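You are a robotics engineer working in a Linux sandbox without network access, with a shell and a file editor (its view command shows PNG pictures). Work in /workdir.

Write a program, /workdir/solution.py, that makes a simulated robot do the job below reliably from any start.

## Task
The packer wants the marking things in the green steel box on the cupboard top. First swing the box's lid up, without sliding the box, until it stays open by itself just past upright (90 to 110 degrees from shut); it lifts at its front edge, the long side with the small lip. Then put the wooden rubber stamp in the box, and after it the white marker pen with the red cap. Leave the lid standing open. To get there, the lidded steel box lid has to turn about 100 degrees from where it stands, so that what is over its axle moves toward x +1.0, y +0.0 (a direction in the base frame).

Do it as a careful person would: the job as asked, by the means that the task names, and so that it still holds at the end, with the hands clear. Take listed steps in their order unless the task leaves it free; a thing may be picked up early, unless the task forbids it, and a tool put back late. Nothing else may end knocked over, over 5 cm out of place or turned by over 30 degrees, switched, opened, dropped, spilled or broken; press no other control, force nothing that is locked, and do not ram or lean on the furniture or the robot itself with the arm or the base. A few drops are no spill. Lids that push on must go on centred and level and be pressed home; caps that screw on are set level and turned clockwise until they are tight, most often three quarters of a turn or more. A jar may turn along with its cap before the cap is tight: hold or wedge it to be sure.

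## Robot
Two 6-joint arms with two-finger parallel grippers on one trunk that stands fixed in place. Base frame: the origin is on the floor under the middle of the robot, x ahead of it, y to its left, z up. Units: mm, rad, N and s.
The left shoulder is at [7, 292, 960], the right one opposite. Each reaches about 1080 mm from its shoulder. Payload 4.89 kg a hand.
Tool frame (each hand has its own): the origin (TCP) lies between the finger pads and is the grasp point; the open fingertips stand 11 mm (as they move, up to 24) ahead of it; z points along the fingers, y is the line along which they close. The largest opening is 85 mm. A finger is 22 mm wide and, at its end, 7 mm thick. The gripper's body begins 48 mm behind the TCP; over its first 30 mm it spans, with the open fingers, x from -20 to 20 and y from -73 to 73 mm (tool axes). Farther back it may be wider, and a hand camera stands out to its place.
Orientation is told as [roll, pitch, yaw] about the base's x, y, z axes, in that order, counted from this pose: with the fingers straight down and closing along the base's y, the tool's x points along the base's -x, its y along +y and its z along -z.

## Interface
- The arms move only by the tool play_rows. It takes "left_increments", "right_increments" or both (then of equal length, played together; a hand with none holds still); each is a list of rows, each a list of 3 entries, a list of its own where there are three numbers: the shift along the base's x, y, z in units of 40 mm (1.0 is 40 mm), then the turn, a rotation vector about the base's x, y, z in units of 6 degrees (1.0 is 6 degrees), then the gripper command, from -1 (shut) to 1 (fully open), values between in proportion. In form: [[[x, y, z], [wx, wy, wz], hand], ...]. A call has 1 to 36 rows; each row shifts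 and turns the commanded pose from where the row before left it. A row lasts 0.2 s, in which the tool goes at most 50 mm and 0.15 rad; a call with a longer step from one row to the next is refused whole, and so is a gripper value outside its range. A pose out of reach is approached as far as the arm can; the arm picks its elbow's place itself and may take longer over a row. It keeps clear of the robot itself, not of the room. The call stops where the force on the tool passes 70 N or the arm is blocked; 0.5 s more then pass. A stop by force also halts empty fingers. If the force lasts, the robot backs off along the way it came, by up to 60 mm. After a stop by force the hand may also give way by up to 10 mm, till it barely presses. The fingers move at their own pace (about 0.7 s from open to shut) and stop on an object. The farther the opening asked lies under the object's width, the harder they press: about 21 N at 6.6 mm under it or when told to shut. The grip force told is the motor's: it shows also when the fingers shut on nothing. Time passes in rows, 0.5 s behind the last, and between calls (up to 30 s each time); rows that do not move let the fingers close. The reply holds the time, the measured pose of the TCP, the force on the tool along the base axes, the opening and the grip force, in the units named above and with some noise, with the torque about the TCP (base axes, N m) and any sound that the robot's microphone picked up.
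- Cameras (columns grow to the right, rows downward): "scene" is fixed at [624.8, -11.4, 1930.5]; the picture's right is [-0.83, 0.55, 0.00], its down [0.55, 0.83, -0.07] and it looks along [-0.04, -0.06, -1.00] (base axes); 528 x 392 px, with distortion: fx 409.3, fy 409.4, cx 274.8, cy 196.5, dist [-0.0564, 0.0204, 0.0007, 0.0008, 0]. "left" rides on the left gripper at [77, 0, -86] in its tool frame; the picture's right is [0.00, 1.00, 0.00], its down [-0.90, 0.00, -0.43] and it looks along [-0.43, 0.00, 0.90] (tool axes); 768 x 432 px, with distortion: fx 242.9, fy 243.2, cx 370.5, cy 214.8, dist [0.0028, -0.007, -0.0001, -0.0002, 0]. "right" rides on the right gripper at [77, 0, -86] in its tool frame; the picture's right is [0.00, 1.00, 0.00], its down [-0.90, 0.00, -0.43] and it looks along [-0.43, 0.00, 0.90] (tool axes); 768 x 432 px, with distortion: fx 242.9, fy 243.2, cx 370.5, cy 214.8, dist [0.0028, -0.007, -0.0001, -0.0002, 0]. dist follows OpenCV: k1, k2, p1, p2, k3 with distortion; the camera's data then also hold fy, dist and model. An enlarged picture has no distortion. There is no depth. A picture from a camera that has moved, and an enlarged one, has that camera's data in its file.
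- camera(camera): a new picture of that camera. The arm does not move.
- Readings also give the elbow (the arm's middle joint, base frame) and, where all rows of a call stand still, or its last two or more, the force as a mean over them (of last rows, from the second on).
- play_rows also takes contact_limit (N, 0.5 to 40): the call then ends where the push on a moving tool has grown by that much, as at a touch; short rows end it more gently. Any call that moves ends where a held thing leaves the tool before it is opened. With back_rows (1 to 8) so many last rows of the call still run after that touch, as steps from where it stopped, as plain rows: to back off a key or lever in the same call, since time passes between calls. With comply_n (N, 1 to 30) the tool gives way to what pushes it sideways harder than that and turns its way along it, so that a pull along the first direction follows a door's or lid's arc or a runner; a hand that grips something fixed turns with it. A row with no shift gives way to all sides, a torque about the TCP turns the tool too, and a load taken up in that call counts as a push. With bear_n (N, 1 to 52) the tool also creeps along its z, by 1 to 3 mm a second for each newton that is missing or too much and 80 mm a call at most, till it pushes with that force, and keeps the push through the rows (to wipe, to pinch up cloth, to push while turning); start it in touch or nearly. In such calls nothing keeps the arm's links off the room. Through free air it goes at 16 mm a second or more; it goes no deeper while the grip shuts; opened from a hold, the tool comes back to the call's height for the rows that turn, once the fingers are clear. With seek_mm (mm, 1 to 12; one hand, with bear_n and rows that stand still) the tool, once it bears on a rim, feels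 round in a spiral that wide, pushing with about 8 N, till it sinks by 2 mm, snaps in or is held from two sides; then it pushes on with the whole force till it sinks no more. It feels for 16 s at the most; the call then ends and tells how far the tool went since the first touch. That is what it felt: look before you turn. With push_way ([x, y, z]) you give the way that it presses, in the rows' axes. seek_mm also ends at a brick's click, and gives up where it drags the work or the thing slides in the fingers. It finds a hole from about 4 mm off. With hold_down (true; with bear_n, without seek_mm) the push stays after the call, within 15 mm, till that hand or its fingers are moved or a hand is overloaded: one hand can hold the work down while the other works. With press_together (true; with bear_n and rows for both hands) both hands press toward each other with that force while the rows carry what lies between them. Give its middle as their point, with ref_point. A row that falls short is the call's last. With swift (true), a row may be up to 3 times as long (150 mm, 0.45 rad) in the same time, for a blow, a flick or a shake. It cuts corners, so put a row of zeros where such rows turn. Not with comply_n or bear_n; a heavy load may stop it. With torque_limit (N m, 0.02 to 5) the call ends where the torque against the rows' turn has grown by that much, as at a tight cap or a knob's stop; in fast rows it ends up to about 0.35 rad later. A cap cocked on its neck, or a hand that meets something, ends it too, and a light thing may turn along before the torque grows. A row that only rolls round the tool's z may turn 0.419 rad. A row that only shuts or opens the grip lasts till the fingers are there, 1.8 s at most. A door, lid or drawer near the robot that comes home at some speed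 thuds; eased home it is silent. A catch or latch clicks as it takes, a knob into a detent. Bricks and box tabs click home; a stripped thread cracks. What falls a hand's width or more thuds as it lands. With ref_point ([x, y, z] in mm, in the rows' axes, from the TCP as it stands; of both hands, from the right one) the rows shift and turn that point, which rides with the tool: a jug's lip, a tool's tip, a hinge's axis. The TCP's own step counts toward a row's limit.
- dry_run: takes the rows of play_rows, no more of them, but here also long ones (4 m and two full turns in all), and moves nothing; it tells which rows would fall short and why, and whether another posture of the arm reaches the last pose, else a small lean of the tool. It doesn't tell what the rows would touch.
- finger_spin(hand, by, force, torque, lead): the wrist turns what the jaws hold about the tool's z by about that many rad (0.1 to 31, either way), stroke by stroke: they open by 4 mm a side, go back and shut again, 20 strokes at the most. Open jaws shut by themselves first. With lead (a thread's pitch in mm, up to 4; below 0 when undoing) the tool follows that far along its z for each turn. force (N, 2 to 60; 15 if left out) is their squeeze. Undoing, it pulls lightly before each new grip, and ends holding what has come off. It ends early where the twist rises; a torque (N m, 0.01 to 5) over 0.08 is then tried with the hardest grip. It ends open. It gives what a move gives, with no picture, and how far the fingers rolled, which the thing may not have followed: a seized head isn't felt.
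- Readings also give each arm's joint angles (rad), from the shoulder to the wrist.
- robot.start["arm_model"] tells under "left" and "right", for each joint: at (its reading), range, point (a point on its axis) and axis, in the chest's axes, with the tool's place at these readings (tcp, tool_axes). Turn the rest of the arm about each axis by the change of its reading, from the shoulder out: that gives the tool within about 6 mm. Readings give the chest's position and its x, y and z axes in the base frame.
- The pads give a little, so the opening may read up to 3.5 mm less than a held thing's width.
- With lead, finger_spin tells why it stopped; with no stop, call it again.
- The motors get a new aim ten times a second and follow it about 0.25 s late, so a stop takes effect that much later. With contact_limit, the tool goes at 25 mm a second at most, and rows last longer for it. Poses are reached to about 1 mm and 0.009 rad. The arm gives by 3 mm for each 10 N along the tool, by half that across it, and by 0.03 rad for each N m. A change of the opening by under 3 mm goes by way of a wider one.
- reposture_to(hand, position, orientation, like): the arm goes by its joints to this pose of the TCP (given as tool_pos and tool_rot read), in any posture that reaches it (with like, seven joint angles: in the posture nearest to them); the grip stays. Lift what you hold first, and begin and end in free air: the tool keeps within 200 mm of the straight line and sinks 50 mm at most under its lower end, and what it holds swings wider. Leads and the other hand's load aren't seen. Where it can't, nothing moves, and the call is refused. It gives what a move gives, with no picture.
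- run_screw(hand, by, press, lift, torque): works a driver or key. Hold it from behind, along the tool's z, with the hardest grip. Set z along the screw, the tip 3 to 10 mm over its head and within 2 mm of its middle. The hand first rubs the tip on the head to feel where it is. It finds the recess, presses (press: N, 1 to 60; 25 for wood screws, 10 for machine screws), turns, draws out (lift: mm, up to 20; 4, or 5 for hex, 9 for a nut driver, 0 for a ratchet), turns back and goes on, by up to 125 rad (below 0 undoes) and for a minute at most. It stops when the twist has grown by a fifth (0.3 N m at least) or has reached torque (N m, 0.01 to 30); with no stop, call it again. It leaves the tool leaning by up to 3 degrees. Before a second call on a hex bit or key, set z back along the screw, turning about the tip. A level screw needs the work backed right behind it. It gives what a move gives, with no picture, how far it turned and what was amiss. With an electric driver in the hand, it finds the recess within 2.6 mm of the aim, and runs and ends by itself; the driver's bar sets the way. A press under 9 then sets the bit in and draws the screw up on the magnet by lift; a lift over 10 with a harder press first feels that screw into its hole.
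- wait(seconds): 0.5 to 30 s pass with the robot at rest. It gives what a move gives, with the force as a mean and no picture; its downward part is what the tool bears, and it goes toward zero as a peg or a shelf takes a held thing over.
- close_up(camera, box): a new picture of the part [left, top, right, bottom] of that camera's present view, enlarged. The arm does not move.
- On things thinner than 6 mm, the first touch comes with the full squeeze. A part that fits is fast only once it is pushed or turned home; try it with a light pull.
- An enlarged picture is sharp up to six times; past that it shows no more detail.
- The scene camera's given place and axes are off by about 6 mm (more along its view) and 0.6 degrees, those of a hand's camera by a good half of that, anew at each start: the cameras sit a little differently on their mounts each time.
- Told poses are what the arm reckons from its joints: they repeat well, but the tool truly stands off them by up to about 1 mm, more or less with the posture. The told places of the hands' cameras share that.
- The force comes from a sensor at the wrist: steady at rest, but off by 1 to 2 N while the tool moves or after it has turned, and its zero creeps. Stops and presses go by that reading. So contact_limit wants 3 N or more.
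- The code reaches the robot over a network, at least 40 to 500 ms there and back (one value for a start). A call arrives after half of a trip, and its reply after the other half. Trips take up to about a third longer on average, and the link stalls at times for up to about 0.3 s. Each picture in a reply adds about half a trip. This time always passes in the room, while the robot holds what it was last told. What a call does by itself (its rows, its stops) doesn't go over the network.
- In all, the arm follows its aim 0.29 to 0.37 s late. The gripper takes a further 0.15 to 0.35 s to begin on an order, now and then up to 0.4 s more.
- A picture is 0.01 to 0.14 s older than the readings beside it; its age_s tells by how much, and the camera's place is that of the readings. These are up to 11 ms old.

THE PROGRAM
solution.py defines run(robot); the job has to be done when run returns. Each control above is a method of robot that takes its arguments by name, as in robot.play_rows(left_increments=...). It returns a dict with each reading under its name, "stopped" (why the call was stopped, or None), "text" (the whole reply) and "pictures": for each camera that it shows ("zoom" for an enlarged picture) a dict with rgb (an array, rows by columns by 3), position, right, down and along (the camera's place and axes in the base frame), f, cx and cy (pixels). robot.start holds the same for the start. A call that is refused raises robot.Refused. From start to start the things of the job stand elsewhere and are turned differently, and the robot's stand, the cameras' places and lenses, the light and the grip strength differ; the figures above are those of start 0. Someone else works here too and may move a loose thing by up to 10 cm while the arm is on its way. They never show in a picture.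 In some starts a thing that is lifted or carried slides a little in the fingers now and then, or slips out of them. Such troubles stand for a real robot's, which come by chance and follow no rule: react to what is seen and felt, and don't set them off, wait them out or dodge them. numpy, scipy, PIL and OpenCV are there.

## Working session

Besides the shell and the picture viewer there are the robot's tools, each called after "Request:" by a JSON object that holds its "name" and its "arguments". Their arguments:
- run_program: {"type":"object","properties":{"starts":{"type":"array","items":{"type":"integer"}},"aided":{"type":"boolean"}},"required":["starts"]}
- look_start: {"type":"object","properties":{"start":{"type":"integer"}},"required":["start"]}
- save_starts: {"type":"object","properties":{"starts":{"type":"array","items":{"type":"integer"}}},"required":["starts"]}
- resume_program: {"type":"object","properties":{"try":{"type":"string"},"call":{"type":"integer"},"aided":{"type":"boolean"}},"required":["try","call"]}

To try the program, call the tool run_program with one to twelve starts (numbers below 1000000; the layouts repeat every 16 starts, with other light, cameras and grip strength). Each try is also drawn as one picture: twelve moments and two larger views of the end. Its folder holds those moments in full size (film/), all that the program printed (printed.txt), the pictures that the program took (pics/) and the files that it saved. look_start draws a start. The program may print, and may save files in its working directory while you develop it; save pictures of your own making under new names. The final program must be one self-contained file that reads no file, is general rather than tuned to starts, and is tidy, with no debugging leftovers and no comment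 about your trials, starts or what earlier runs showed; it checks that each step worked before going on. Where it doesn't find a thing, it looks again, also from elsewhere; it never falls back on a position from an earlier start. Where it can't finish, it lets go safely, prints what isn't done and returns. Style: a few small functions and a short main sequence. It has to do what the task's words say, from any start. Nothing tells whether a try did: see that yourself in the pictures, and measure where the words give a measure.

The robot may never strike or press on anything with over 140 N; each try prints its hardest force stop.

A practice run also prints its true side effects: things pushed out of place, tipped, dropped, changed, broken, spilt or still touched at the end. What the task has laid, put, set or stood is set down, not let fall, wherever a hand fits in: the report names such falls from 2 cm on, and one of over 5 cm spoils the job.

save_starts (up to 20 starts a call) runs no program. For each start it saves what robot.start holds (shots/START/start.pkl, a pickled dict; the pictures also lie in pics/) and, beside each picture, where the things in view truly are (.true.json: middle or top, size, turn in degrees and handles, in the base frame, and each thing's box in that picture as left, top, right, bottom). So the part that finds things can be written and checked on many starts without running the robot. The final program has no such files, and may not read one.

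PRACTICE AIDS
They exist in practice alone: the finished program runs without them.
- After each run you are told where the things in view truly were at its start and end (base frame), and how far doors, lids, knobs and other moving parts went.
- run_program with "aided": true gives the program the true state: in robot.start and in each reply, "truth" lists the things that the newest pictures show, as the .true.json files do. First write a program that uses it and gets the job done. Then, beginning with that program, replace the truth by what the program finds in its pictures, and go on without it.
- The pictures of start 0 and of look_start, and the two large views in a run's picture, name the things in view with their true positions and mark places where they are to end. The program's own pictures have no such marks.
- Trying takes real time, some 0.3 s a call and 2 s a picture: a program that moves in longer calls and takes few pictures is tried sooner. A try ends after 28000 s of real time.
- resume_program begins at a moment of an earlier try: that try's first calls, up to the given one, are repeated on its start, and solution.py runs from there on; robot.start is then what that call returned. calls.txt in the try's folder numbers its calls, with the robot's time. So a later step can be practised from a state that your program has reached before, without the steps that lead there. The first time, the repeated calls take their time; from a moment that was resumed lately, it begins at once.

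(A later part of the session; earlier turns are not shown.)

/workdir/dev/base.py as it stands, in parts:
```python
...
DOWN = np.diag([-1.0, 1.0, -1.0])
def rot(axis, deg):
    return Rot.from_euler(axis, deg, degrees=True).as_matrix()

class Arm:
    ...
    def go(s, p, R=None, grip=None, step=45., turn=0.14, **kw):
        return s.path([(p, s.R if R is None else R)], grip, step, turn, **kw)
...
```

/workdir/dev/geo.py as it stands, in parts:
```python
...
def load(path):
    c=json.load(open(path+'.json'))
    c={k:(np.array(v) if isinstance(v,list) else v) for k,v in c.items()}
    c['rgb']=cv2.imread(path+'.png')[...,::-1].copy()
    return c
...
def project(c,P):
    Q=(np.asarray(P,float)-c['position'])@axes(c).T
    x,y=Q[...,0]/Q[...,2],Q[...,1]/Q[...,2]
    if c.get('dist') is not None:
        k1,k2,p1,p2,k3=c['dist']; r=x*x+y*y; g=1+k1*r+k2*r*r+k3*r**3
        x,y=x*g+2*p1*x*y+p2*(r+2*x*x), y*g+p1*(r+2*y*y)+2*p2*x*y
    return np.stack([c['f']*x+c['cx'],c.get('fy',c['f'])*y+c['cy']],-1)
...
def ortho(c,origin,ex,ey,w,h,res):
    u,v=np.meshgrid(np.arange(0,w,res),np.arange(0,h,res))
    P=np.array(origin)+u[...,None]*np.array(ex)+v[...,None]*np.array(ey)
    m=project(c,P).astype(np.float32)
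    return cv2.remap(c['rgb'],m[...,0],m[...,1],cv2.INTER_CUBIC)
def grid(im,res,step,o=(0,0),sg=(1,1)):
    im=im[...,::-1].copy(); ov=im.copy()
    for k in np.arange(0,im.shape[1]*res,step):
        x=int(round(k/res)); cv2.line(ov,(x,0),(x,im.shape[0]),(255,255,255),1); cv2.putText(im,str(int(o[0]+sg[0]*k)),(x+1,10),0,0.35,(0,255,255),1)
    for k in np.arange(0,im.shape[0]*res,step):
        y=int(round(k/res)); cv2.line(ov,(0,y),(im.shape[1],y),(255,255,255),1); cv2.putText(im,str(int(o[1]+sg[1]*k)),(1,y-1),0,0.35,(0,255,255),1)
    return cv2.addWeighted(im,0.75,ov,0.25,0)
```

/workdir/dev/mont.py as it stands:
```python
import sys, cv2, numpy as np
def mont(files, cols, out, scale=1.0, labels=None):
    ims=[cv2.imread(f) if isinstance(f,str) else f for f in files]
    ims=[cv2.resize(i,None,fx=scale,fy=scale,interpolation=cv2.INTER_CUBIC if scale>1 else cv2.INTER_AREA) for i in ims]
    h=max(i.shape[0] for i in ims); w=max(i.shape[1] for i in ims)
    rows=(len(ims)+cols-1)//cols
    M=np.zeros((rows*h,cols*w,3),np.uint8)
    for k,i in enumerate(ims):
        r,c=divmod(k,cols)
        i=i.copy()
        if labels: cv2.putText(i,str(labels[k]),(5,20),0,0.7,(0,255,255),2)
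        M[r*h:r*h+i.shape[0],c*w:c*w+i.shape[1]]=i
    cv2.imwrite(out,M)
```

Request:
{"name": "run_program", "arguments": {"starts": [7], "aided": true}}

```text
start 7: the program crashed; ended at 14 s after 10 calls; force stops 0; side effects: cash box lid is still touched; picture: runs/006_start7/film.png
truly, at the start (base frame, mm): lidded steel box lid middle [848.0, 0.0, 926.0], turned to -0.0 degrees (shut 0.0, open 105.0); rubber stamp middle [949.0, -431.0, 889.0], turned -180.0 degrees; marker pen middle [850.0, 240.0, 859.0], turned 180.0 degrees
truly, at the end (base frame, mm): lidded steel box lid middle [853.0, 0.0, 941.0], turned to 9.7 degrees (shut 0.0, open 105.0); rubber stamp middle [949.0, -431.0, 889.0], turned -180.0 degrees; cash box top [850.0, 0.0, 854.0], turned -90.0 degrees; marker pen middle [850.0, 240.0, 859.0], turned 180.0 degrees; lidded steel box middle [850.0, 0.0, 876.0], turned -90.0 degrees; ink pad middle [1028.0, -250.0, 858.0], turned -90.0 degrees; order card middle [838.0, -370.0, 851.0], turned -86.0 degrees; kitchen scale tare button middle [1094.0, 232.0, 869.0], slid to -0.0 (shut 0.0, open 2.0); packing card middle [1170.0, 0.0, 851.0], turned -90.0 degrees; right packing cupboard door middle [757.0, -324.0, 665.0], turned to 0.0 degrees (shut 0.0, open 108.0)
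truly, parts that move: lidded steel box lid turns from 0 (shut) to 105 (open) degrees: -0 at the start, -0 to 9.8 on the way, 9.7 at the end; right packing cupboard door turns from 0 (shut) to 108 (open) degrees: 0 at the start, 0 to 0 on the way, 0 at the end; kitchen scale tare button slides from 0 (shut) to 2 (open) mm: -0 at the start, -0 to -0 on the way, -0 at the end
right aim [ 643.7  -12.  1065.9] at [ 643.2  -12.5 1065.9] [0.002, -0.778, -0.005] w 50.4 f [-0.7 -2.1  0.7] t 2.3 None
right aim [643.7 -12.  945.9] at [643.5 -11.6 946.8] [-1.398, 0.004, 1.582] w 50.4 f [-3.3 -2.8 -2.8] t 5.4 None
  >> far f [-3.3 -2.8 -2.8] [([848.0, 0.0, 926.0], -0.0), ([850.0, 0.0, 876.0], None)] 1.827 []
right aim [737.8 -12.  925.5] at [738.1 -12.2 924.8] [-1.391, -0.005, 1.569] w 50.4 f [-4.1 -2.8 -2.5] t 6.9 None
  >> near f [-4.1 -2.8 -2.5] [([848.0, 0.0, 926.0], -0.0), ([850.0, 0.0, 876.0], None)] 1.593 []
right aim [753.8 -12.  925.5] at [751.3 -12.5 925.7] [-1.398, 0.0, 1.571] w 50.4 f [0.4 0.5 0. ] t 10.1 stopped in row 11 (right hand): the force on the tool changed by as much as was asked; the commanded pose now lies on the row's line, as far along as the tool got
  >> touch f [0.4 0.5 0. ] [([848.0, 0.0, 926.0], -0.0), ([850.0, 0.0, 876.0], None)] 1.559 ["stopped in row 11 (right hand): the force on the tool changed by as much as was asked; the commanded pose now lies on the row's line, as far along as the tool got"]
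[ 3.52921262 -0.5         0.15773444]
right aim [746.5 -12.  925.8] at [746.5 -11.9 925.6] [-1.4, 0.0, 1.571] w 50.4 f [1.1 0.3 0. ] t 11.2 None
right aim [747.9 -12.  933.6] at [748.  -11.5 933.9] [-1.394, 0.007, 1.571] w 50.4 f [ 0.1  0.1 -0.5] t 12.5 None
  >> hooked f [ 0.1  0.1 -0.5] [([848.0, 0.0, 926.0], -0.0), ([850.0, 0.0, 876.0], None)] 1.571 []
right aim [757.  -12.  966.1] at [757.6 -12.5 966.2] [-1.184, -0.004, 1.571] w 50.4 f [ 1.   1.5 -1.4] t 14.2 None
Traceback (most recent call last):
  File "solution.py", line 71, in run
    A.path([pose(t, t + 10 + 12 * t / 55, LIP, 4.7, w) for t in np.linspace(a, b, int((b - a) / 2.5) + 1)[1:]]); look(b, True)
                                                                                                                 ~~~~^^^^^^^^^
  File "solution.py", line 60, in look
    print('  >>', tag, 'f', A.f, [(t['centre'], t.get('now')) for t in r['truth'] if 'box' in t['name']], A.last['right_joint angles'][3], extra)
                                   ~^^^^^^^^^^
KeyError: 'centre'
```

```bash
cd /workdir/runs; d=$(ls -d * | tail -1); echo $d; grep -v "^right aim" $d/printed.txt | cut -c1-250
```

```text
006_start7
  >> far f [-3.3 -2.8 -2.8] [([848.0, 0.0, 926.0], -0.0), ([850.0, 0.0, 876.0], None)] 1.827 []
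  >> near f [-4.1 -2.8 -2.5] [([848.0, 0.0, 926.0], -0.0), ([850.0, 0.0, 876.0], None)] 1.593 []
  >> touch f [0.4 0.5 0. ] [([848.0, 0.0, 926.0], -0.0), ([850.0, 0.0, 876.0], None)] 1.559 ["stopped in row 11 (right hand): the force on the tool changed by as much as was asked; the commanded pose now lies on the row's line, as far along as the to
[ 3.52921262 -0.5         0.15773444]
  >> hooked f [ 0.1  0.1 -0.5] [([848.0, 0.0, 926.0], -0.0), ([850.0, 0.0, 876.0], None)] 1.571 []
Traceback (most recent call last):
  File "solution.py", line 71, in run
    A.path([pose(t, t + 10 + 12 * t / 55, LIP, 4.7, w) for t in np.linspace(a, b, int((b - a) / 2.5) + 1)[1:]]); look(b, True)
                                                                                                                 ~~~~^^^^^^^^^
  File "solution.py", line 60, in look
    print('  >>', tag, 'f', A.f, [(t['centre'], t.get('now')) for t in r['truth'] if 'box' in t['name']], A.last['right_joint angles'][3], extra)
                                   ~^^^^^^^^^^
KeyError: 'centre'
```

```bash
cd /workdir; sed -i "s/(t\['centre'\], t.get('now'))/(t.get('centre', t.get('top')), t.get('now'))/" dev/e5.py; cat dev/base.py dev/e5.py > solution.py; cat > dev/last.sh <<'E'
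#!/bin/bash
cd /workdir/runs; ls -d * | tail -${1:-1}
E
chmod +x dev/last.sh
```

```text
(no output)
```

Request:
{"name": "run_program", "arguments": {"starts": [7], "aided": true}}

```text
start 7: the program ran to its end; ended at 52 s after 42 calls; force stops 0; side effects: none; picture: runs/007_start7/film.png
truly, at the start (base frame, mm): lidded steel box lid middle [848.0, 0.0, 926.0], turned to -0.0 degrees (shut 0.0, open 105.0); rubber stamp middle [949.0, -431.0, 889.0], turned -180.0 degrees; marker pen middle [850.0, 240.0, 859.0], turned 180.0 degrees
truly, at the end (base frame, mm): lidded steel box lid middle [980.0, 0.0, 984.0], turned to 105.0 degrees (shut 0.0, open 105.0); rubber stamp middle [949.0, -431.0, 889.0], turned -180.0 degrees; cash box top [850.0, 0.0, 854.0], turned -90.0 degrees; marker pen middle [850.0, 240.0, 859.0], turned 180.0 degrees; order card middle [838.0, -370.0, 851.0], turned -86.0 degrees
truly, parts that move: lidded steel box lid turns from 0 (shut) to 105 (open) degrees: -0 at the start, -0 to 105 on the way, 105 at the end; right packing cupboard door turns from 0 (shut) to 108 (open) degrees: 0 at the start, 0 to 0 on the way, 0 at the end; kitchen scale tare button slides from 0 (shut) to 2 (open) mm: -0 at the start, -0 to -0 on the way, -0 at the end; spray bottle trigger turns from 0 (shut) to 20 (open) degrees: -0 at the start, -0 to -0 on the way, -0 at the end
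([957.0, 0.0, 993.0], 89.5), ([850.0, 0.0, 854.0], None), ([850.0, 0.0, 876.0], None)] 0.819 []
right aim [ 915.7  -12.  1080.7] at [ 915.6  -11.6 1081.8] [-0.784, -0.004, 1.572] w 24.9 f [2.2 0.7 5.5] t 36.0 None
  >> (80, 24) f [2.2 0.7 5.5] [([952.0, 0.0, 994.0], 86.0), ([850.0, 0.0, 854.0], None), ([850.0, 0.0, 876.0], None)] 0.836 []
right aim [ 927.5  -12.  1082.3] at [ 927.5  -12.2 1081. ] [-0.784, -0.003, 1.565] w 24.4 f [2.6 1.7 3.6] t 37.5 None
  >> (84, 24) f [2.6 1.7 3.6] [([958.0, 0.0, 993.0], 89.7), ([850.0, 0.0, 854.0], None), ([850.0, 0.0, 876.0], None)] 0.771 []
right aim [ 939.4  -12.  1083.1] at [ 939.5  -11.7 1083.8] [-0.792, 0.002, 1.574] w 24.9 f [2.7 1.7 4.4] t 38.8 None
  >> (88, 24) f [2.7 1.7 4.4] [([966.0, 0.0, 990.0], 95.1), ([850.0, 0.0, 854.0], None), ([850.0, 0.0, 876.0], None)] 0.707 []
right aim [ 951.4  -12.  1083.1] at [ 951.8  -12.6 1082.6] [-0.78, 0.002, 1.574] w 24.4 f [2.7 0.9 3.8] t 40.1 None
  >> (92, 24) f [2.7 0.9 3.8] [([972.0, 0.0, 988.0], 99.5), ([850.0, 0.0, 854.0], None), ([850.0, 0.0, 876.0], None)] 0.62 []
right aim [ 963.3  -12.  1082.2] at [ 962.8  -11.6 1083.1] [-0.785, -0.006, 1.566] w 24.4 f [1.9 1.2 2.6] t 41.6 None
  >> (96, 24) f [1.9 1.2 2.6] [([980.0, 0.0, 984.0], 105.0), ([850.0, 0.0, 854.0], None), ([850.0, 0.0, 876.0], None)] 0.541 []
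right aim [ 975.1  -12.  1080.5] at [ 975.2  -12.2 1080.1] [-0.787, 0.007, 1.574] w 24.4 f [2.2 1.5 3.3] t 43.0 None
  >> (100, 24) f [2.2 1.5 3.3] [([980.0, 0.0, 984.0], 105.0), ([850.0, 0.0, 854.0], None), ([850.0, 0.0, 876.0], None)] 0.447 []
right aim [ 983.8  -12.  1078.7] at [ 983.4  -12.2 1078.1] [-0.785, -0.005, 1.564] w 24.4 f [2.  1.3 3.2] t 44.3 None
  >> (103, 24) f [2.  1.3 3.2] [([980.0, 0.0, 984.0], 105.0), ([850.0, 0.0, 854.0], None), ([850.0, 0.0, 876.0], None)] 0.367 []
right aim [ 983.4  -12.2 1078.1] at [ 983.3  -12.  1078.2] [-0.785, -0.005, 1.565] w 51.5 f [1.7 1.3 2.9] t 46.0 None
  >> open f [1.7 1.3 2.9] [([980.0, 0.0, 984.0], 105.0), ([850.0, 0.0, 854.0], None), ([850.0, 0.0, 876.0], None)] 0.367 []
right aim [ 948.   -12.  1113.6] at [ 948.1  -11.9 1113.8] [-0.787, -0.005, 1.566] w 51.5 f [2.4 0.9 3.2] t 47.9 None
  >> out f [2.4 0.9 3.2] [([980.0, 0.0, 984.0], 105.0), ([850.0, 0.0, 854.0], None), ([850.0, 0.0, 876.0], None)] 0.571 []
right aim [ 600 -300 1200] at [ 601.2 -299.3 1200.1] [-0.002, -0.525, 0.009] w 51.5 f [2.8 1.4 3. ] t 51.9 None
  >> end f [2.8 1.4 3. ] [([980.0, 0.0, 984.0], 105.0), ([850.0, 0.0, 854.0], None)] 1.772 []
```

```bash
cd /workdir/runs; d=$(ls -d * | tail -1); echo $d; grep -v "^right aim" $d/printed.txt | cut -c1-200 | sed -n 5,17p
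```

```text
007_start7
  >> hooked f [ 0.6  0.  -0.7] [([848.0, 0.0, 926.0], -0.0), ([850.0, 0.0, 876.0], None)] 1.569 []
  >> 10 f [ 1.1  0.5 -1.6] [([853.0, 0.0, 941.0], 9.7), ([850.0, 0.0, 854.0], None), ([850.0, 0.0, 876.0], None)] 1.607 []
  >> 30 f [1.7 1.8 1. ] [([870.0, 0.0, 967.0], 29.6), ([850.0, 0.0, 854.0], None), ([850.0, 0.0, 876.0], None)] 1.375 []
  >> 55 f [3.5 2.5 5.8] [([903.0, 0.0, 989.0], 54.7), ([850.0, 0.0, 876.0], None)] 0.274 []
  >> in 10 f [3.3 2.9 6.3] [([903.0, 0.0, 989.0], 54.9), ([850.0, 0.0, 876.0], None)] 0.312 []
  >> in 18 f [2.5 2.5 5.8] [([903.0, 0.0, 989.0], 54.7), ([850.0, 0.0, 876.0], None)] 0.358 []
  >> in 30 f [1.9 2.2 6.3] [([903.0, 0.0, 989.0], 54.4), ([850.0, 0.0, 876.0], None)] 0.386 []
  >> tilted f [1.9 0.  2.3] [([904.0, 0.0, 990.0], 55.4), ([850.0, 0.0, 854.0], None), ([850.0, 0.0, 876.0], None)] 1.114 []
  >> (66, 50) f [1.6 1.5 2.8] [([920.0, 0.0, 994.0], 65.9), ([850.0, 0.0, 854.0], None), ([850.0, 0.0, 876.0], None)] 0.986 []
  >> (66, 32) f [2.6 0.9 2.1] [([921.0, 0.0, 994.0], 66.5), ([850.0, 0.0, 854.0], None), ([850.0, 0.0, 876.0], None)] 1.014 []
  >> (72, 32) f [1.5 0.8 3. ] [([931.0, 0.0, 995.0], 72.5), ([850.0, 0.0, 854.0], None), ([850.0, 0.0, 876.0], None)] 0.927 []
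  >> (76, 32) f [2.  1.7 3.1] [([937.0, 0.0, 995.0], 76.8), ([850.0, 0.0, 854.0], None), ([850.0, 0.0, 876.0], None)] 0.881 []
  >> (80, 32) f [3.1 1.3 3.2] [([957.0, 0.0, 993.0], 89.5), ([850.0, 0.0, 854.0], None), ([850.0, 0.0, 876.0], None)] 0.819 []
```

Request:
{"name": "save_starts", "arguments": {"starts": [16,17,18,19,20,21,22,23,24,25,26,27,28,29,30,31,32,33,34,35]}}

```text
shots/16: start.pkl, pics/000_scene.true.json, pics/000_right.true.json, pics/000_left.true.json
shots/17: start.pkl, pics/000_scene.true.json, pics/000_right.true.json, pics/000_left.true.json
shots/18: start.pkl, pics/000_scene.true.json, pics/000_right.true.json, pics/000_left.true.json
shots/19: start.pkl, pics/000_scene.true.json, pics/000_right.true.json, pics/000_left.true.json
shots/20: start.pkl, pics/000_scene.true.json, pics/000_right.true.json, pics/000_left.true.json
shots/21: start.pkl, pics/000_scene.true.json, pics/000_right.true.json, pics/000_left.true.json
shots/22: start.pkl, pics/000_scene.true.json, pics/000_right.true.json, pics/000_left.true.json
shots/23: start.pkl, pics/000_scene.true.json, pics/000_right.true.json, pics/000_left.true.json
shots/24: start.pkl, pics/000_scene.true.json, pics/000_right.true.json, pics/000_left.true.json
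shots/25: start.pkl, pics/000_scene.true.json, pics/000_right.true.json, pics/000_left.true.json
shots/26: start.pkl, pics/000_scene.true.json, pics/000_right.true.json, pics/000_left.true.json
shots/27: start.pkl, pics/000_scene.true.json, pics/000_right.true.json, pics/000_left.true.json
shots/28: start.pkl, pics/000_scene.true.json, pics/000_right.true.json, pics/000_left.true.json
shots/29: start.pkl, pics/000_scene.true.json, pics/000_right.true.json, pics/000_left.true.json
shots/30: start.pkl, pics/000_scene.true.json, pics/000_right.true.json, pics/000_left.true.json
shots/31: start.pkl, pics/000_scene.true.json, pics/000_right.true.json, pics/000_left.true.json
shots/32: start.pkl, pics/000_scene.true.json, pics/000_right.true.json, pics/000_left.true.json
shots/33: start.pkl, pics/000_scene.true.json, pics/000_right.true.json, pics/000_left.true.json
shots/34: start.pkl, pics/000_scene.true.json, pics/000_right.true.json, pics/000_left.true.json
shots/35: start.pkl, pics/000_scene.true.json, pics/000_right.true.json, pics/000_left.true.json
```

Request:
{"name": "save_starts", "arguments": {"starts": [36,37,38,39,40,41,42,43,44,45,46,47,48,49,50,51,52,53,54,55]}}

```text
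shots/36: start.pkl, pics/000_scene.true.json, pics/000_right.true.json, pics/000_left.true.json
shots/37: start.pkl, pics/000_scene.true.json, pics/000_right.true.json, pics/000_left.true.json
shots/38: start.pkl, pics/000_scene.true.json, pics/000_right.true.json, pics/000_left.true.json
shots/39: start.pkl, pics/000_scene.true.json, pics/000_right.true.json, pics/000_left.true.json
shots/40: start.pkl, pics/000_scene.true.json, pics/000_right.true.json, pics/000_left.true.json
shots/41: start.pkl, pics/000_scene.true.json, pics/000_right.true.json, pics/000_left.true.json
shots/42: start.pkl, pics/000_scene.true.json, pics/000_right.true.json, pics/000_left.true.json
shots/43: start.pkl, pics/000_scene.true.json, pics/000_right.true.json, pics/000_left.true.json
shots/44: start.pkl, pics/000_scene.true.json, pics/000_right.true.json, pics/000_left.true.json
shots/45: start.pkl, pics/000_scene.true.json, pics/000_right.true.json, pics/000_left.true.json
shots/46: start.pkl, pics/000_scene.true.json, pics/000_right.true.json, pics/000_left.true.json
shots/47: start.pkl, pics/000_scene.true.json, pics/000_right.true.json, pics/000_left.true.json
shots/48: start.pkl, pics/000_scene.true.json, pics/000_right.true.json, pics/000_left.true.json
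shots/49: start.pkl, pics/000_scene.true.json, pics/000_right.true.json, pics/000_left.true.json
shots/50: start.pkl, pics/000_scene.true.json, pics/000_right.true.json, pics/000_left.true.json
shots/51: start.pkl, pics/000_scene.true.json, pics/000_right.true.json, pics/000_left.true.json
shots/52: start.pkl, pics/000_scene.true.json, pics/000_right.true.json, pics/000_left.true.json
shots/53: start.pkl, pics/000_scene.true.json, pics/000_right.true.json, pics/000_left.true.json
shots/54: start.pkl, pics/000_scene.true.json, pics/000_right.true.json, pics/000_left.true.json
shots/55: start.pkl, pics/000_scene.true.json, pics/000_right.true.json, pics/000_left.true.json
```

```bash
cd /workdir/dev; python3 -c "
from geo import *
from mont import *
import pickle
A=[];B=[]
for i in range(56):
    d=pickle.load(open('../shots/%d/start.pkl'%i,'rb'))
    T=json.load(open('../shots/%d/pics/000_scene.true.json'%i))['things']
    st=[t for t in T if 'stamp' in t['name']]
    c=d['pictures']['scene']
    if i>=16: print(i,[ (t['centre'],t.get('yaw')) for t in T], c['position'], c['f'], d['pictures']['left']['f'],d['pictures']['left']['dist'][:2]) if i<22 or i>52 else None
    if not st: print('none',i); continue
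    u,v=project(c,st[0]['centre'])
    im=cv2.getRectSubPix(c['rgb'],(56,56),(float(u),float(v)))
    A.append(im[...,::-1].copy())
    L=np.log(cv2.GaussianBlur(im.astype(np.float32),(0,0),0.7)+4)
    a=L[...,1]-L[...,0]; b=L[...,2]-L[...,1]
    a-=np.median(a); b-=np.median(b)
    s=a*1.0-b*0.6
    B.append(cv2.cvtColor(np.clip(100+s*600,0,255).astype(np.uint8),cv2.COLOR_GRAY2BGR))
C=[]
for a,b in zip(A,B): C+=[a,b]
mont(C,16,'m0.png',2)
"
```

```text
16 [([798.0, -50.0, 926.0], None), ([853.0, -327.0, 889.0], -103.0), ([800.0, 190.0, 859.0], -180.0)] [ 473.8 -134.4 1918.7] 512.8 242.9 [ 0.0028 -0.007 ]
17 [([798.0, 0.0, 926.0], None), ([764.0, -188.0, 889.0], -176.0), ([800.0, 240.0, 859.0], -180.0)] [ 445.9  163.2 1892.7] 509.7 242.9 [ 0.0028 -0.007 ]
18 [([798.0, -50.0, 926.0], None), ([865.0, -329.0, 889.0], -92.0), ([800.0, 190.0, 859.0], 180.0)] [ 638.  -401.3 1894.5] 393.0 242.9 [ 0.0028 -0.007 ]
19 [([848.0, 50.0, 926.0], None), ([826.0, -153.0, 889.0], -157.0), ([850.0, 290.0, 859.0], -180.0)] [ 639.   291.2 1885.4] 485.7 242.9 [ 0.0028 -0.007 ]
20 [([848.0, -50.0, 926.0], None), ([820.0, -281.0, 889.0], -64.0), ([850.0, 190.0, 859.0], -180.0)] [ 437.9  -80.5 1917. ] 512.8 242.9 [ 0.0028 -0.007 ]
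21 [([748.0, 50.0, 926.0], None), ([802.0, -155.0, 889.0], 35.0), ([750.0, 290.0, 859.0], 180.0)] [ 319.6   42.6 1816.1] 512.8 242.9 [ 0.0028 -0.007 ]
53 [([748.0, 50.0, 926.0], None), ([802.0, -155.0, 889.0], 35.0), ([750.0, 290.0, 859.0], 180.0)] [ 362.2  -90.3 1831.4] 512.8 242.9 [ 0.0028 -0.007 ]
54 [([798.0, 0.0, 926.0], None), ([936.0, -45.0, 889.0], -114.0), ([800.0, 240.0, 859.0], -180.0)] [ 524.    83.7 1940.6] 512.8 242.9 [ 0.0028 -0.007 ]
55 [([848.0, 0.0, 926.0], None), ([949.0, -431.0, 889.0], -180.0), ([850.0, 240.0, 859.0], -180.0)] [ 490.9 -359.9 1905.7] 512.8 242.9 [ 0.0028 -0.007 ]
```

View /workdir/dev/m0.png

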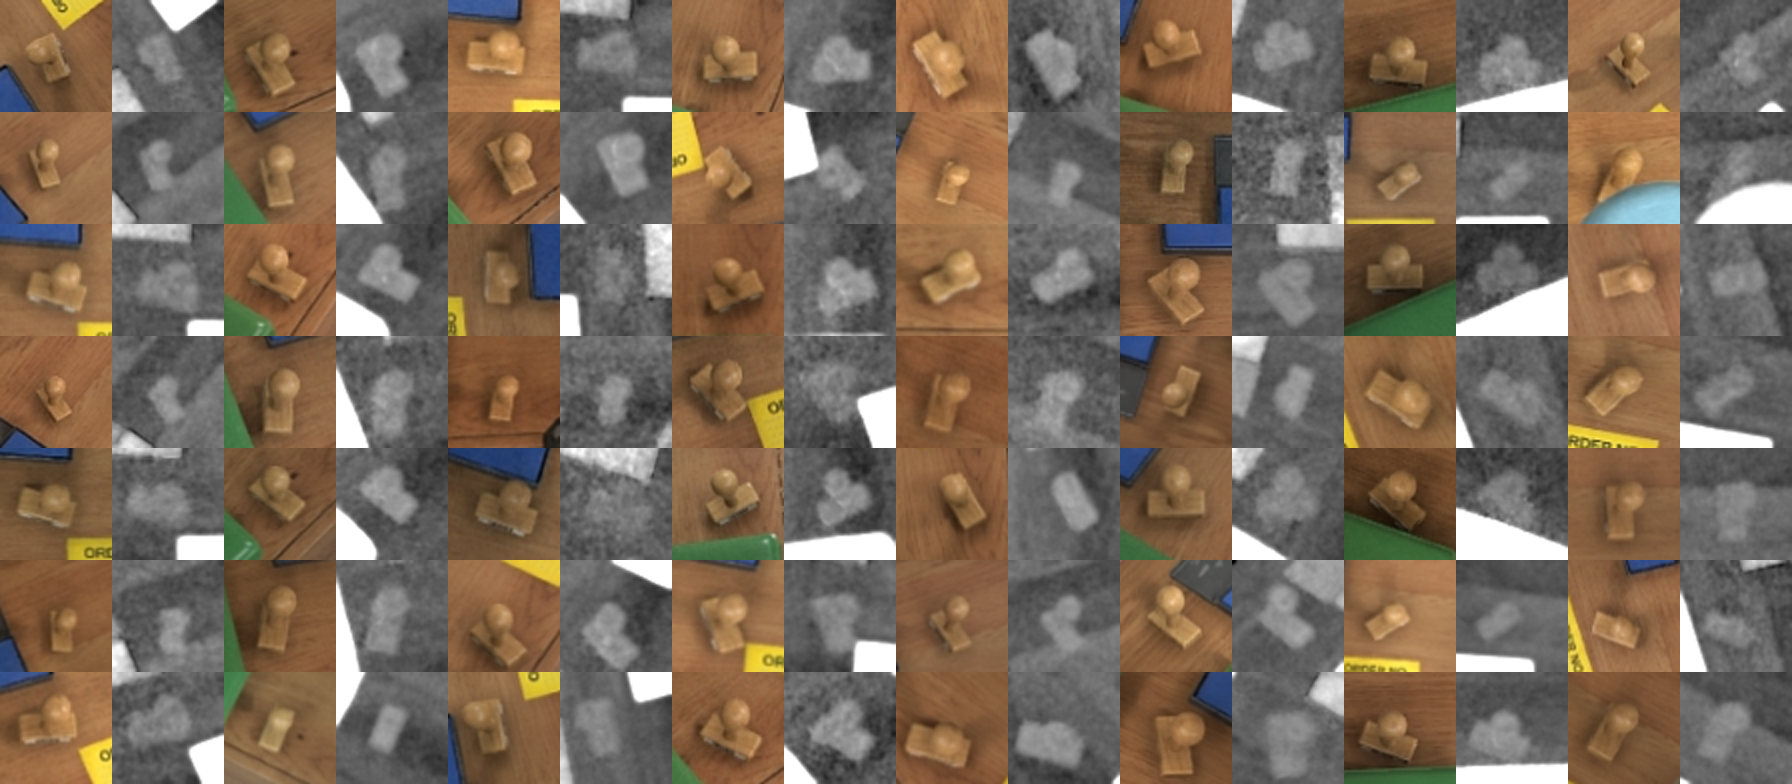

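```bash
cd /workdir; cat > dev/e6.py <<'E'
def run(robot):
    L, A = Arm(robot, 'left'), Arm(robot, 'right')
    A.go([520, -250, 1100], DOWN)
    L.go([520, 130, 1230], rot('z', -90) @ rot('y', -65) @ DOWN)
    robot.close_up(camera='left', box=[256, 60, 512, 300])
    A.go([520, -250, 1100], rot('z', 90) @ DOWN)
    robot.close_up(camera='left', box=[256, 60, 512, 300])
    A.go(A.p, grip=0.0); robot.wait(seconds=1)
    robot.close_up(camera='left', box=[256, 60, 512, 300])
    A.go(A.p, grip=-0.6); robot.wait(seconds=1)
    robot.close_up(camera='left', box=[256, 60, 512, 300])
E
cat dev/base.py dev/e6.py > solution.py
```

```text
(no output)
```

Request:
{"name": "run_program", "arguments": {"starts": [3], "aided": true}}

```text
start 3: the program ran to its end; ended at 16 s after 11 calls; force stops 0; side effects: none; picture: runs/010_start3/film.png
truly, at the start (base frame, mm): lidded steel box lid middle [848.0, 50.0, 926.0], turned to -0.0 degrees (shut 0.0, open 105.0); rubber stamp middle [826.0, -153.0, 889.0], turned -157.0 degrees; marker pen middle [850.0, 290.0, 859.0], turned 180.0 degrees
truly, at the end (base frame, mm): lidded steel box lid middle [848.0, 50.0, 926.0], turned to -0.0 degrees (shut 0.0, open 105.0); rubber stamp middle [826.0, -153.0, 889.0], turned -157.0 degrees; marker pen middle [850.0, 290.0, 859.0], turned 180.0 degrees; order card middle [838.0, -320.0, 851.0], turned -86.0 degrees
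truly, parts that move: lidded steel box lid turns from 0 (shut) to 105 (open) degrees: -0 at the start, -0 to -0 on the way, -0 at the end
right aim [ 520 -250 1100] at [ 520.  -250.2 1100.3] [0.004, 0.004, 0.0] w 85.1 f [-0.7  0.5 -0.3] t 2.1 None
left aim [ 520  130 1230] at [ 520.1  130.2 1230.3] [0.009, -1.133, -1.578] w 85.1 f [-2.   0.4  7.1] t 5.7 None
right aim [ 520 -250 1100] at [ 519.8 -249.8 1100.8] [-0.002, -0.003, 1.574] w 85.1 f [0.3 2.1 1.4] t 9.0 None
right aim [ 519.8 -249.8 1100.8] at [ 519.9 -249.8 1100.7] [-0.002, -0.004, 1.573] w 42.9 f [0.5 2.4 1. ] t 11.4 None
right aim [ 519.9 -249.8 1100.7] at [ 519.9 -249.8 1100.7] [-0.002, -0.004, 1.573] w 16.8 f [0.1 1.6 1.8] t 14.5 None
```

```bash
cd /workdir/dev; python3 -c "
from geo import *
from mont import *
import glob
f=sorted(glob.glob('../runs/008_start3/pics/*zoom.png'))
A=[]
for p in f:
    c=load(p[:-4]); c['rgb']=(255*(c['rgb']/255.)**0.6).astype(np.uint8)
    A.append(grid(ortho(c,[640,-250,1340],[-1,0,0],[0,0,-1],240,280,0.5),0.5,20,(120,240),(-1,-1)))
mont(A,4,'m0.png')
"
```

```text
Traceback (most recent call last):
  File "<string>", line 10, in <module>
    mont(A,4,'m0.png')
    ~~~~^^^^^^^^^^^^^^
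  File "/workdir/dev/mont.py", line 5, in mont
    h=max(i.shape[0] for i in ims); w=max(i.shape[1] for i in ims)
ValueError: max() iterable argument is empty
```

View /workdir/dev/m0.png

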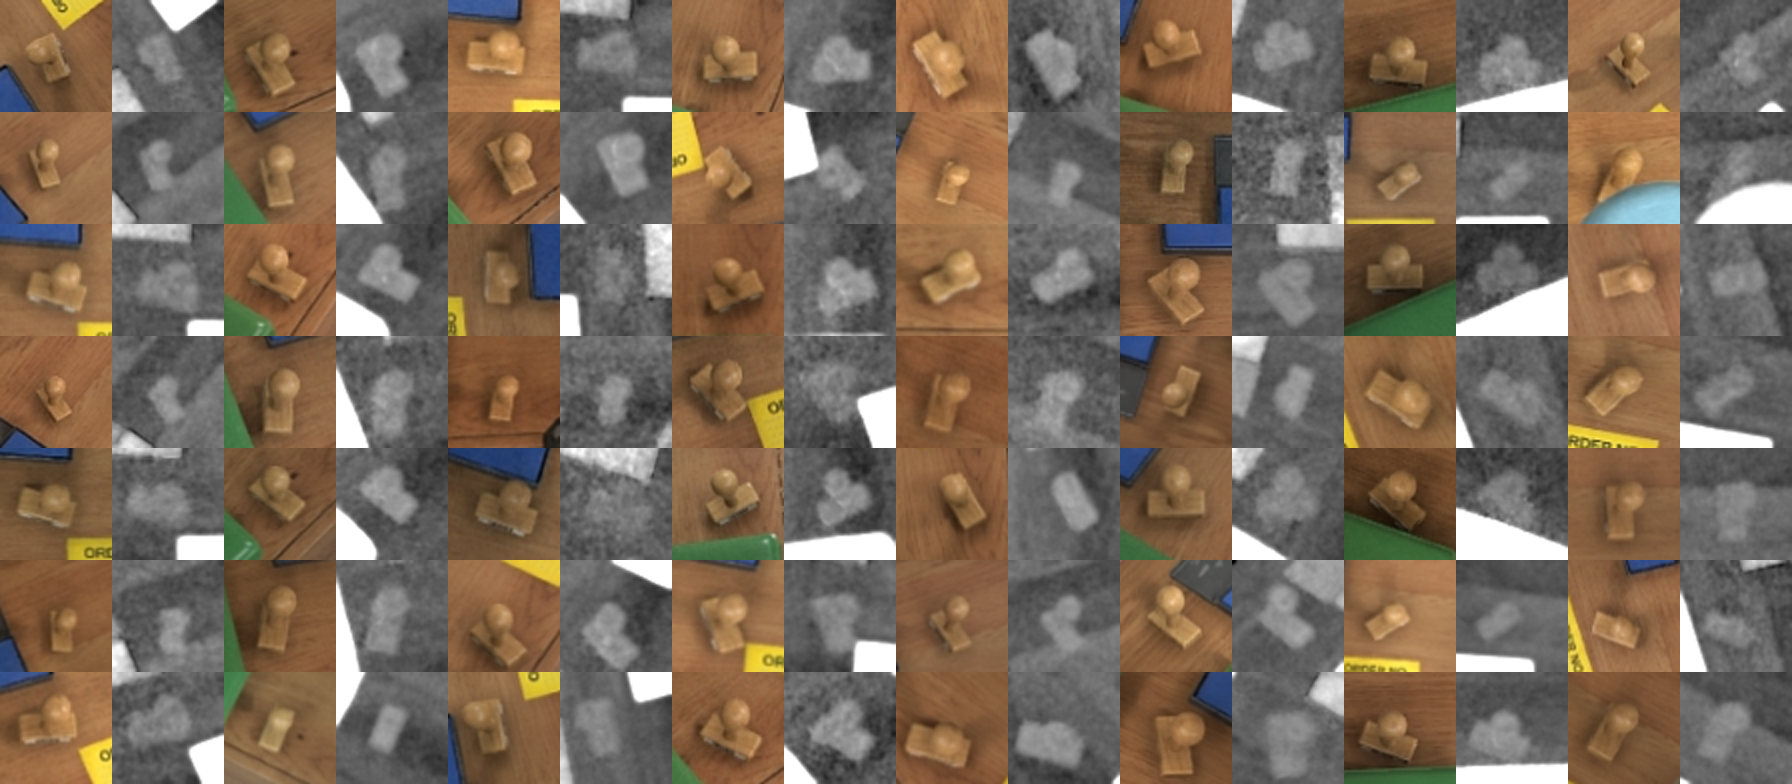

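```bash
cd /workdir/dev; python3 -c "
from geo import *
from mont import *
import glob
f=sorted(glob.glob('../runs/010_start3/pics/*zoom.png'))
A=[]
for p in f:
    c=load(p[:-4]); c['rgb']=(255*(c['rgb']/255.)**0.6).astype(np.uint8)
    A.append(grid(ortho(c,[640,-250,1340],[-1,0,0],[0,0,-1],240,280,0.6),0.6,20,(120,240),(-1,-1)))
mont(A,4,'m0.png')
"
```

```text
(no output)
```

View /workdir/dev/m0.png

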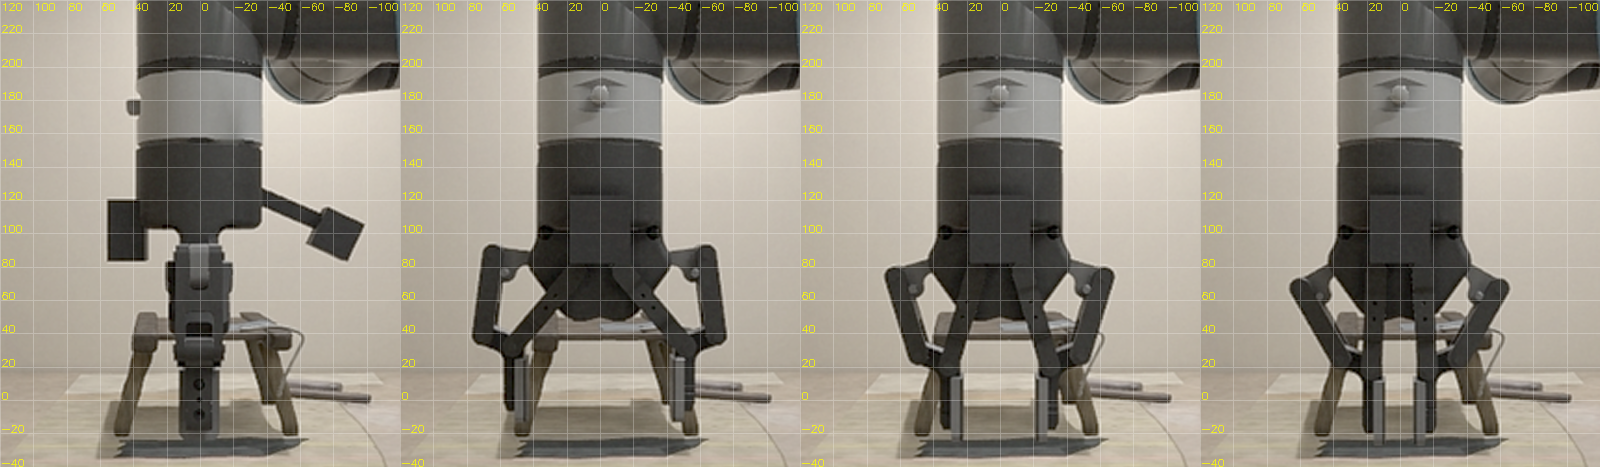

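```bash
cd /workdir; cat > dev/a1.py <<'E'
import pickle
import numpy as np
import cv2
from scipy.spatial import cKDTree
from scipy.spatial.transform import Rotation as Rot

TOP = 850.0
UP = np.array([0.0, 0.0, 1.0])
DOWN = np.diag([-1.0, 1.0, -1.0])
LOG = []

def rot(axis, degrees):
    return Rot.from_euler(axis, degrees, degrees=True).as_matrix()

def tip(w):
    return np.interp(w, [0, 17, 30, 42, 64, 85], [23.7, 24, 23.2, 22, 17.6, 10.7])

class Arm:
    def __init__(s, robot, side):
        s.robot, s.side, s.opening = robot, side, 85.0
        s.sign = 1 if side == 'left' else -1
        s.base = np.array(robot.start['arm_model'][side]['point'][0]) + robot.start['chest position']
        s.read(robot.start)
    def read(s, r):
        s.p = np.array(r[s.side + '_tool_pos'], float)
        s.R = Rot.from_euler('xyz', r[s.side + '_tool_rot']).as_matrix() @ DOWN
        s.width = r[s.side + '_grip_width']
        s.last = r
    def follow(s, poses, step=40.0, turn=0.13, **kw):
        p, R, rows = s.p, s.R, []
        for q, Q in poses:
            w = Rot.from_matrix(Q @ R.T).as_rotvec()
            n = int(max(np.linalg.norm(q - p) / step, np.linalg.norm(w) / turn)) + 1
            rows += [[((q - p) / n / 40).tolist(), (np.degrees(w) / n / 6).tolist(), s.opening / 42.5 - 1]] * n
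            p, R = q, Q
        for i in range(0, len(rows), 36):
            r = s.robot.play_rows(**{s.side + '_increments': rows[i:i + 36]}, **kw)
            s.read(r)
            if r['stopped']: break
        extra = [l for l in r['text'].split('\n') if not l.startswith(('left_', 'right_', 'chest', 'clock', 'left joints', 'right joints'))]
        print(s.side, r['clock'], 'aim', np.round(p), 'err', np.round(s.p - p, 1), 'w', s.width, r[s.side + '_gripper_force'], 'f', r[s.side + '_ft_force'], extra or '')
        watch(r)
        return r['stopped']
    def go(s, p, R=None, **kw):
        return s.follow([(np.array(p, float), s.R if R is None else R)], **kw)
    def grip(s, opening):
        s.opening = opening
        return s.go(s.p)
    def look(s, tag, camera=None):
        r = s.robot.camera(camera=camera or s.side)
        watch(r)
        pic = r['pictures'][camera or s.side]
        LOG.append(dict(tag=tag, side=camera or s.side, pic=pic, truth=dict(TRUE), p=s.p, R=s.R, w=s.width))
        return pic
    def stretch(s, p, R):
        z = R[:, 2]
        W = p - 242 * z - s.base
        h = np.hypot(W[0], W[1])
        a = np.arctan2(W[1], W[0]) + s.sign * np.arcsin(134 / h)
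        out, side = np.array([np.cos(a), np.sin(a), 0]), np.array([-np.sin(a), np.cos(a), 0])
        link = np.cross(z, side); link /= np.linalg.norm(link)
        J = W - 100 * link
        return np.hypot(J @ out, J[2])

TRUE = {}
def watch(r):
    for t in r.get('truth', []):
        old = TRUE.get(t['name'])
        if old and t['name'] in ('rubber stamp', 'marker pen') and np.linalg.norm(np.subtract(old['centre'], t['centre'])) > 2:
            print('      ~', t['name'], old['centre'], old['yaw'], '->', t['centre'], t['yaw'], t['tilt'], t['foot_top_z'])
        TRUE[t['name']] = t

def aim(arm, eye, pitch, yaw=0):
    R = rot('z', yaw) @ rot('y', -pitch) @ DOWN
    return np.array(eye, float) - R @ [77, 0, -86], R

def open_lid(A, c):
    piv = c + [86, 15 * A.sign, 54]
    H = rot('x', 90 * A.sign) @ rot('y', -90) @ DOWN
    LIP, RIM = [-177, 0, 2.3], [-171, 0, 0.6]
    def pose(ang, pitch, pt, depth, low=0):
        T = rot('y', pitch); w = A.opening
        return piv + rot('y', ang) @ pt + T @ [depth - tip(w), 0, w / 2 - low], T @ H
    A.go(*aim(A, c + [-110, 40 * A.sign, 330], 0)); A.look('box_top')
    A.go(*aim(A, c + [-280, 0, 130], 40)); A.look('box_front')
    A.opening = 50
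    A.go(*pose(0, 10, LIP, -110, 8)); A.look('box_side')
    p, R = pose(0, 10, LIP, 6, 8)
    A.go(p - [8, 0, 0], R); A.look('box_near')
    A.go(p + [8, 0, 0], R, step=1.5, contact_limit=3); print('touch', A.p - p)
    A.follow([pose(0, 10, LIP, 5.2, 8), pose(0, 10, LIP, 5.2, 0)], step=3)
    A.follow([pose(t, t + 10 + 12 * t / 50, LIP, 5.2) for t in np.arange(1, 51, 2.45)]); A.look('lid_half')
    A.go(*pose(50, 72, LIP, 30), step=4)
    A.follow([pose(50, t, RIM, 24) for t in np.linspace(71, 45, 7)] + [pose(t, 45, RIM, 24) for t in np.linspace(52, 68, 6)])
    A.opening = 25
    A.go(*pose(70, 45, RIM, 24), step=2)
    A.follow([pose(t, 45, RIM, 24) for t in np.linspace(71, 100, 24)])
    A.grip(50)
    A.go(A.p - A.R[:, 2] * 70, step=15)
    A.go(*aim(A, c + [-150, 60 * A.sign, 330], 10)); A.look('open_top')
    print('LID', TRUE['lidded steel box lid'])

def park(A):
    A.go([450, 330 * A.sign, 1180], DOWN)

def tilted(A, g, zs, yaw):
    for t in range(0, 60, 5):
        R = rot('z', yaw) @ rot('y', -t) @ DOWN
        if all(A.stretch(np.array([g[0], g[1], z]), R) < 800 for z in zs): return R

def carry(A, name, dest, dyaw, lift):
    for attempt in range(3):
        g = np.array(TRUE[name]['centre'], float)
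        yaw = np.degrees(np.arctan2(*(g - A.base)[1::-1]))
        A.opening = 85
        A.go(*aim(A, [g[0] - 130, g[1], TOP + 300], 15, yaw / 2)); A.look(name + '_hover')
        for k in range(3):
            g = np.array(TRUE[name]['centre'], float)
            if name == 'rubber stamp':
                if TRUE[name]['tilt'] > 10: print('LYING', TRUE[name]); return
                w = 30; g[2] += 22; R = tilted(A, g, [g[2] + lift + 10], yaw); p = g - R[:, 2] * 8; A.opening = 65
            else:
                w = 18; R = tilted(A, g, [g[2] + lift + 20], (TRUE[name]['yaw'] + 90) % 180 - 90); p = g - R[:, 2] * 16 + UP * 11 * np.hypot(*R[:2, 2]); A.opening = 50
            A.go(p + UP * 70, R); A.look(name + '_pre')
            if np.linalg.norm(np.array(TRUE[name]['centre'])[:2] - g[:2]) < 3: break
        A.go(p + UP * 25); A.go(p, step=8, contact_limit=5); A.look(name + '_at')
        A.grip(0); A.look(name + '_shut')
        if A.width < w - 8:
            A.grip(60); A.go(p + UP * 100); continue
        Q = rot('z', dyaw - np.degrees(np.arctan2(-R[0, 1], R[1, 1]))) @ R
        q = np.array([dest[0], dest[1], g[2] + dest[2] - TOP]) + Q @ R.T @ (p - g)
        if A.go(p + UP * lift, step=20) or A.go([min(p[0], q[0]), p[1], p[2] + lift], Q, step=25) or A.go([q[0], q[1], p[2] + lift], Q, step=25):
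            A.grip(60); A.go(A.p + UP * 40); continue
        A.look(name + '_held')
        A.go(q + UP * 25, step=20); A.go(q - UP * 8, step=3, contact_limit=3); print('down', A.p - q)
        A.grip(w + 22); A.go(A.p + UP * 90, step=20)
        return

def run(robot):
    watch(robot.start)
    L, R = Arm(robot, 'left'), Arm(robot, 'right')
    c = np.array(TRUE['lidded steel box lid']['pivot']) - [86, 0, 54]
    for s in ('scene', 'left', 'right'):
        LOG.append(dict(tag='start', side=s, pic=robot.start['pictures'][s], truth=dict(TRUE)))
    try:
        for A in (L, R):
            A.go(*aim(A, c + [-110, 260 * A.sign, 370], 10)); A.look('survey'); park(A)
        L.look('scene', 'scene')
        s = np.array(TRUE['rubber stamp']['centre']) - c
        if s[0] > 60 and abs(s[1]) < 220:
            carry(R, 'rubber stamp', c + [0, -230, 0], 20, 110); park(R)
        A = L if c[1] >= 0 else R
        open_lid(A, c); park(A)
        carry(R, 'rubber stamp', c + [0, -65, 4], 0, 80)
        R.go(*aim(R, c + [-80, -30, 300], 0)); R.look('in1'); park(R)
        carry(L, 'marker pen', c + [-20, 35, 4], -60, 80)
        L.go(*aim(L, c + [-80, 30, 300], 0)); L.look('in2'); park(L)
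        L.look('end', 'scene')
    finally:
        pickle.dump(LOG, open('log.pkl', 'wb'))
E
cp dev/a1.py solution.py
```

```text
(no output)
```

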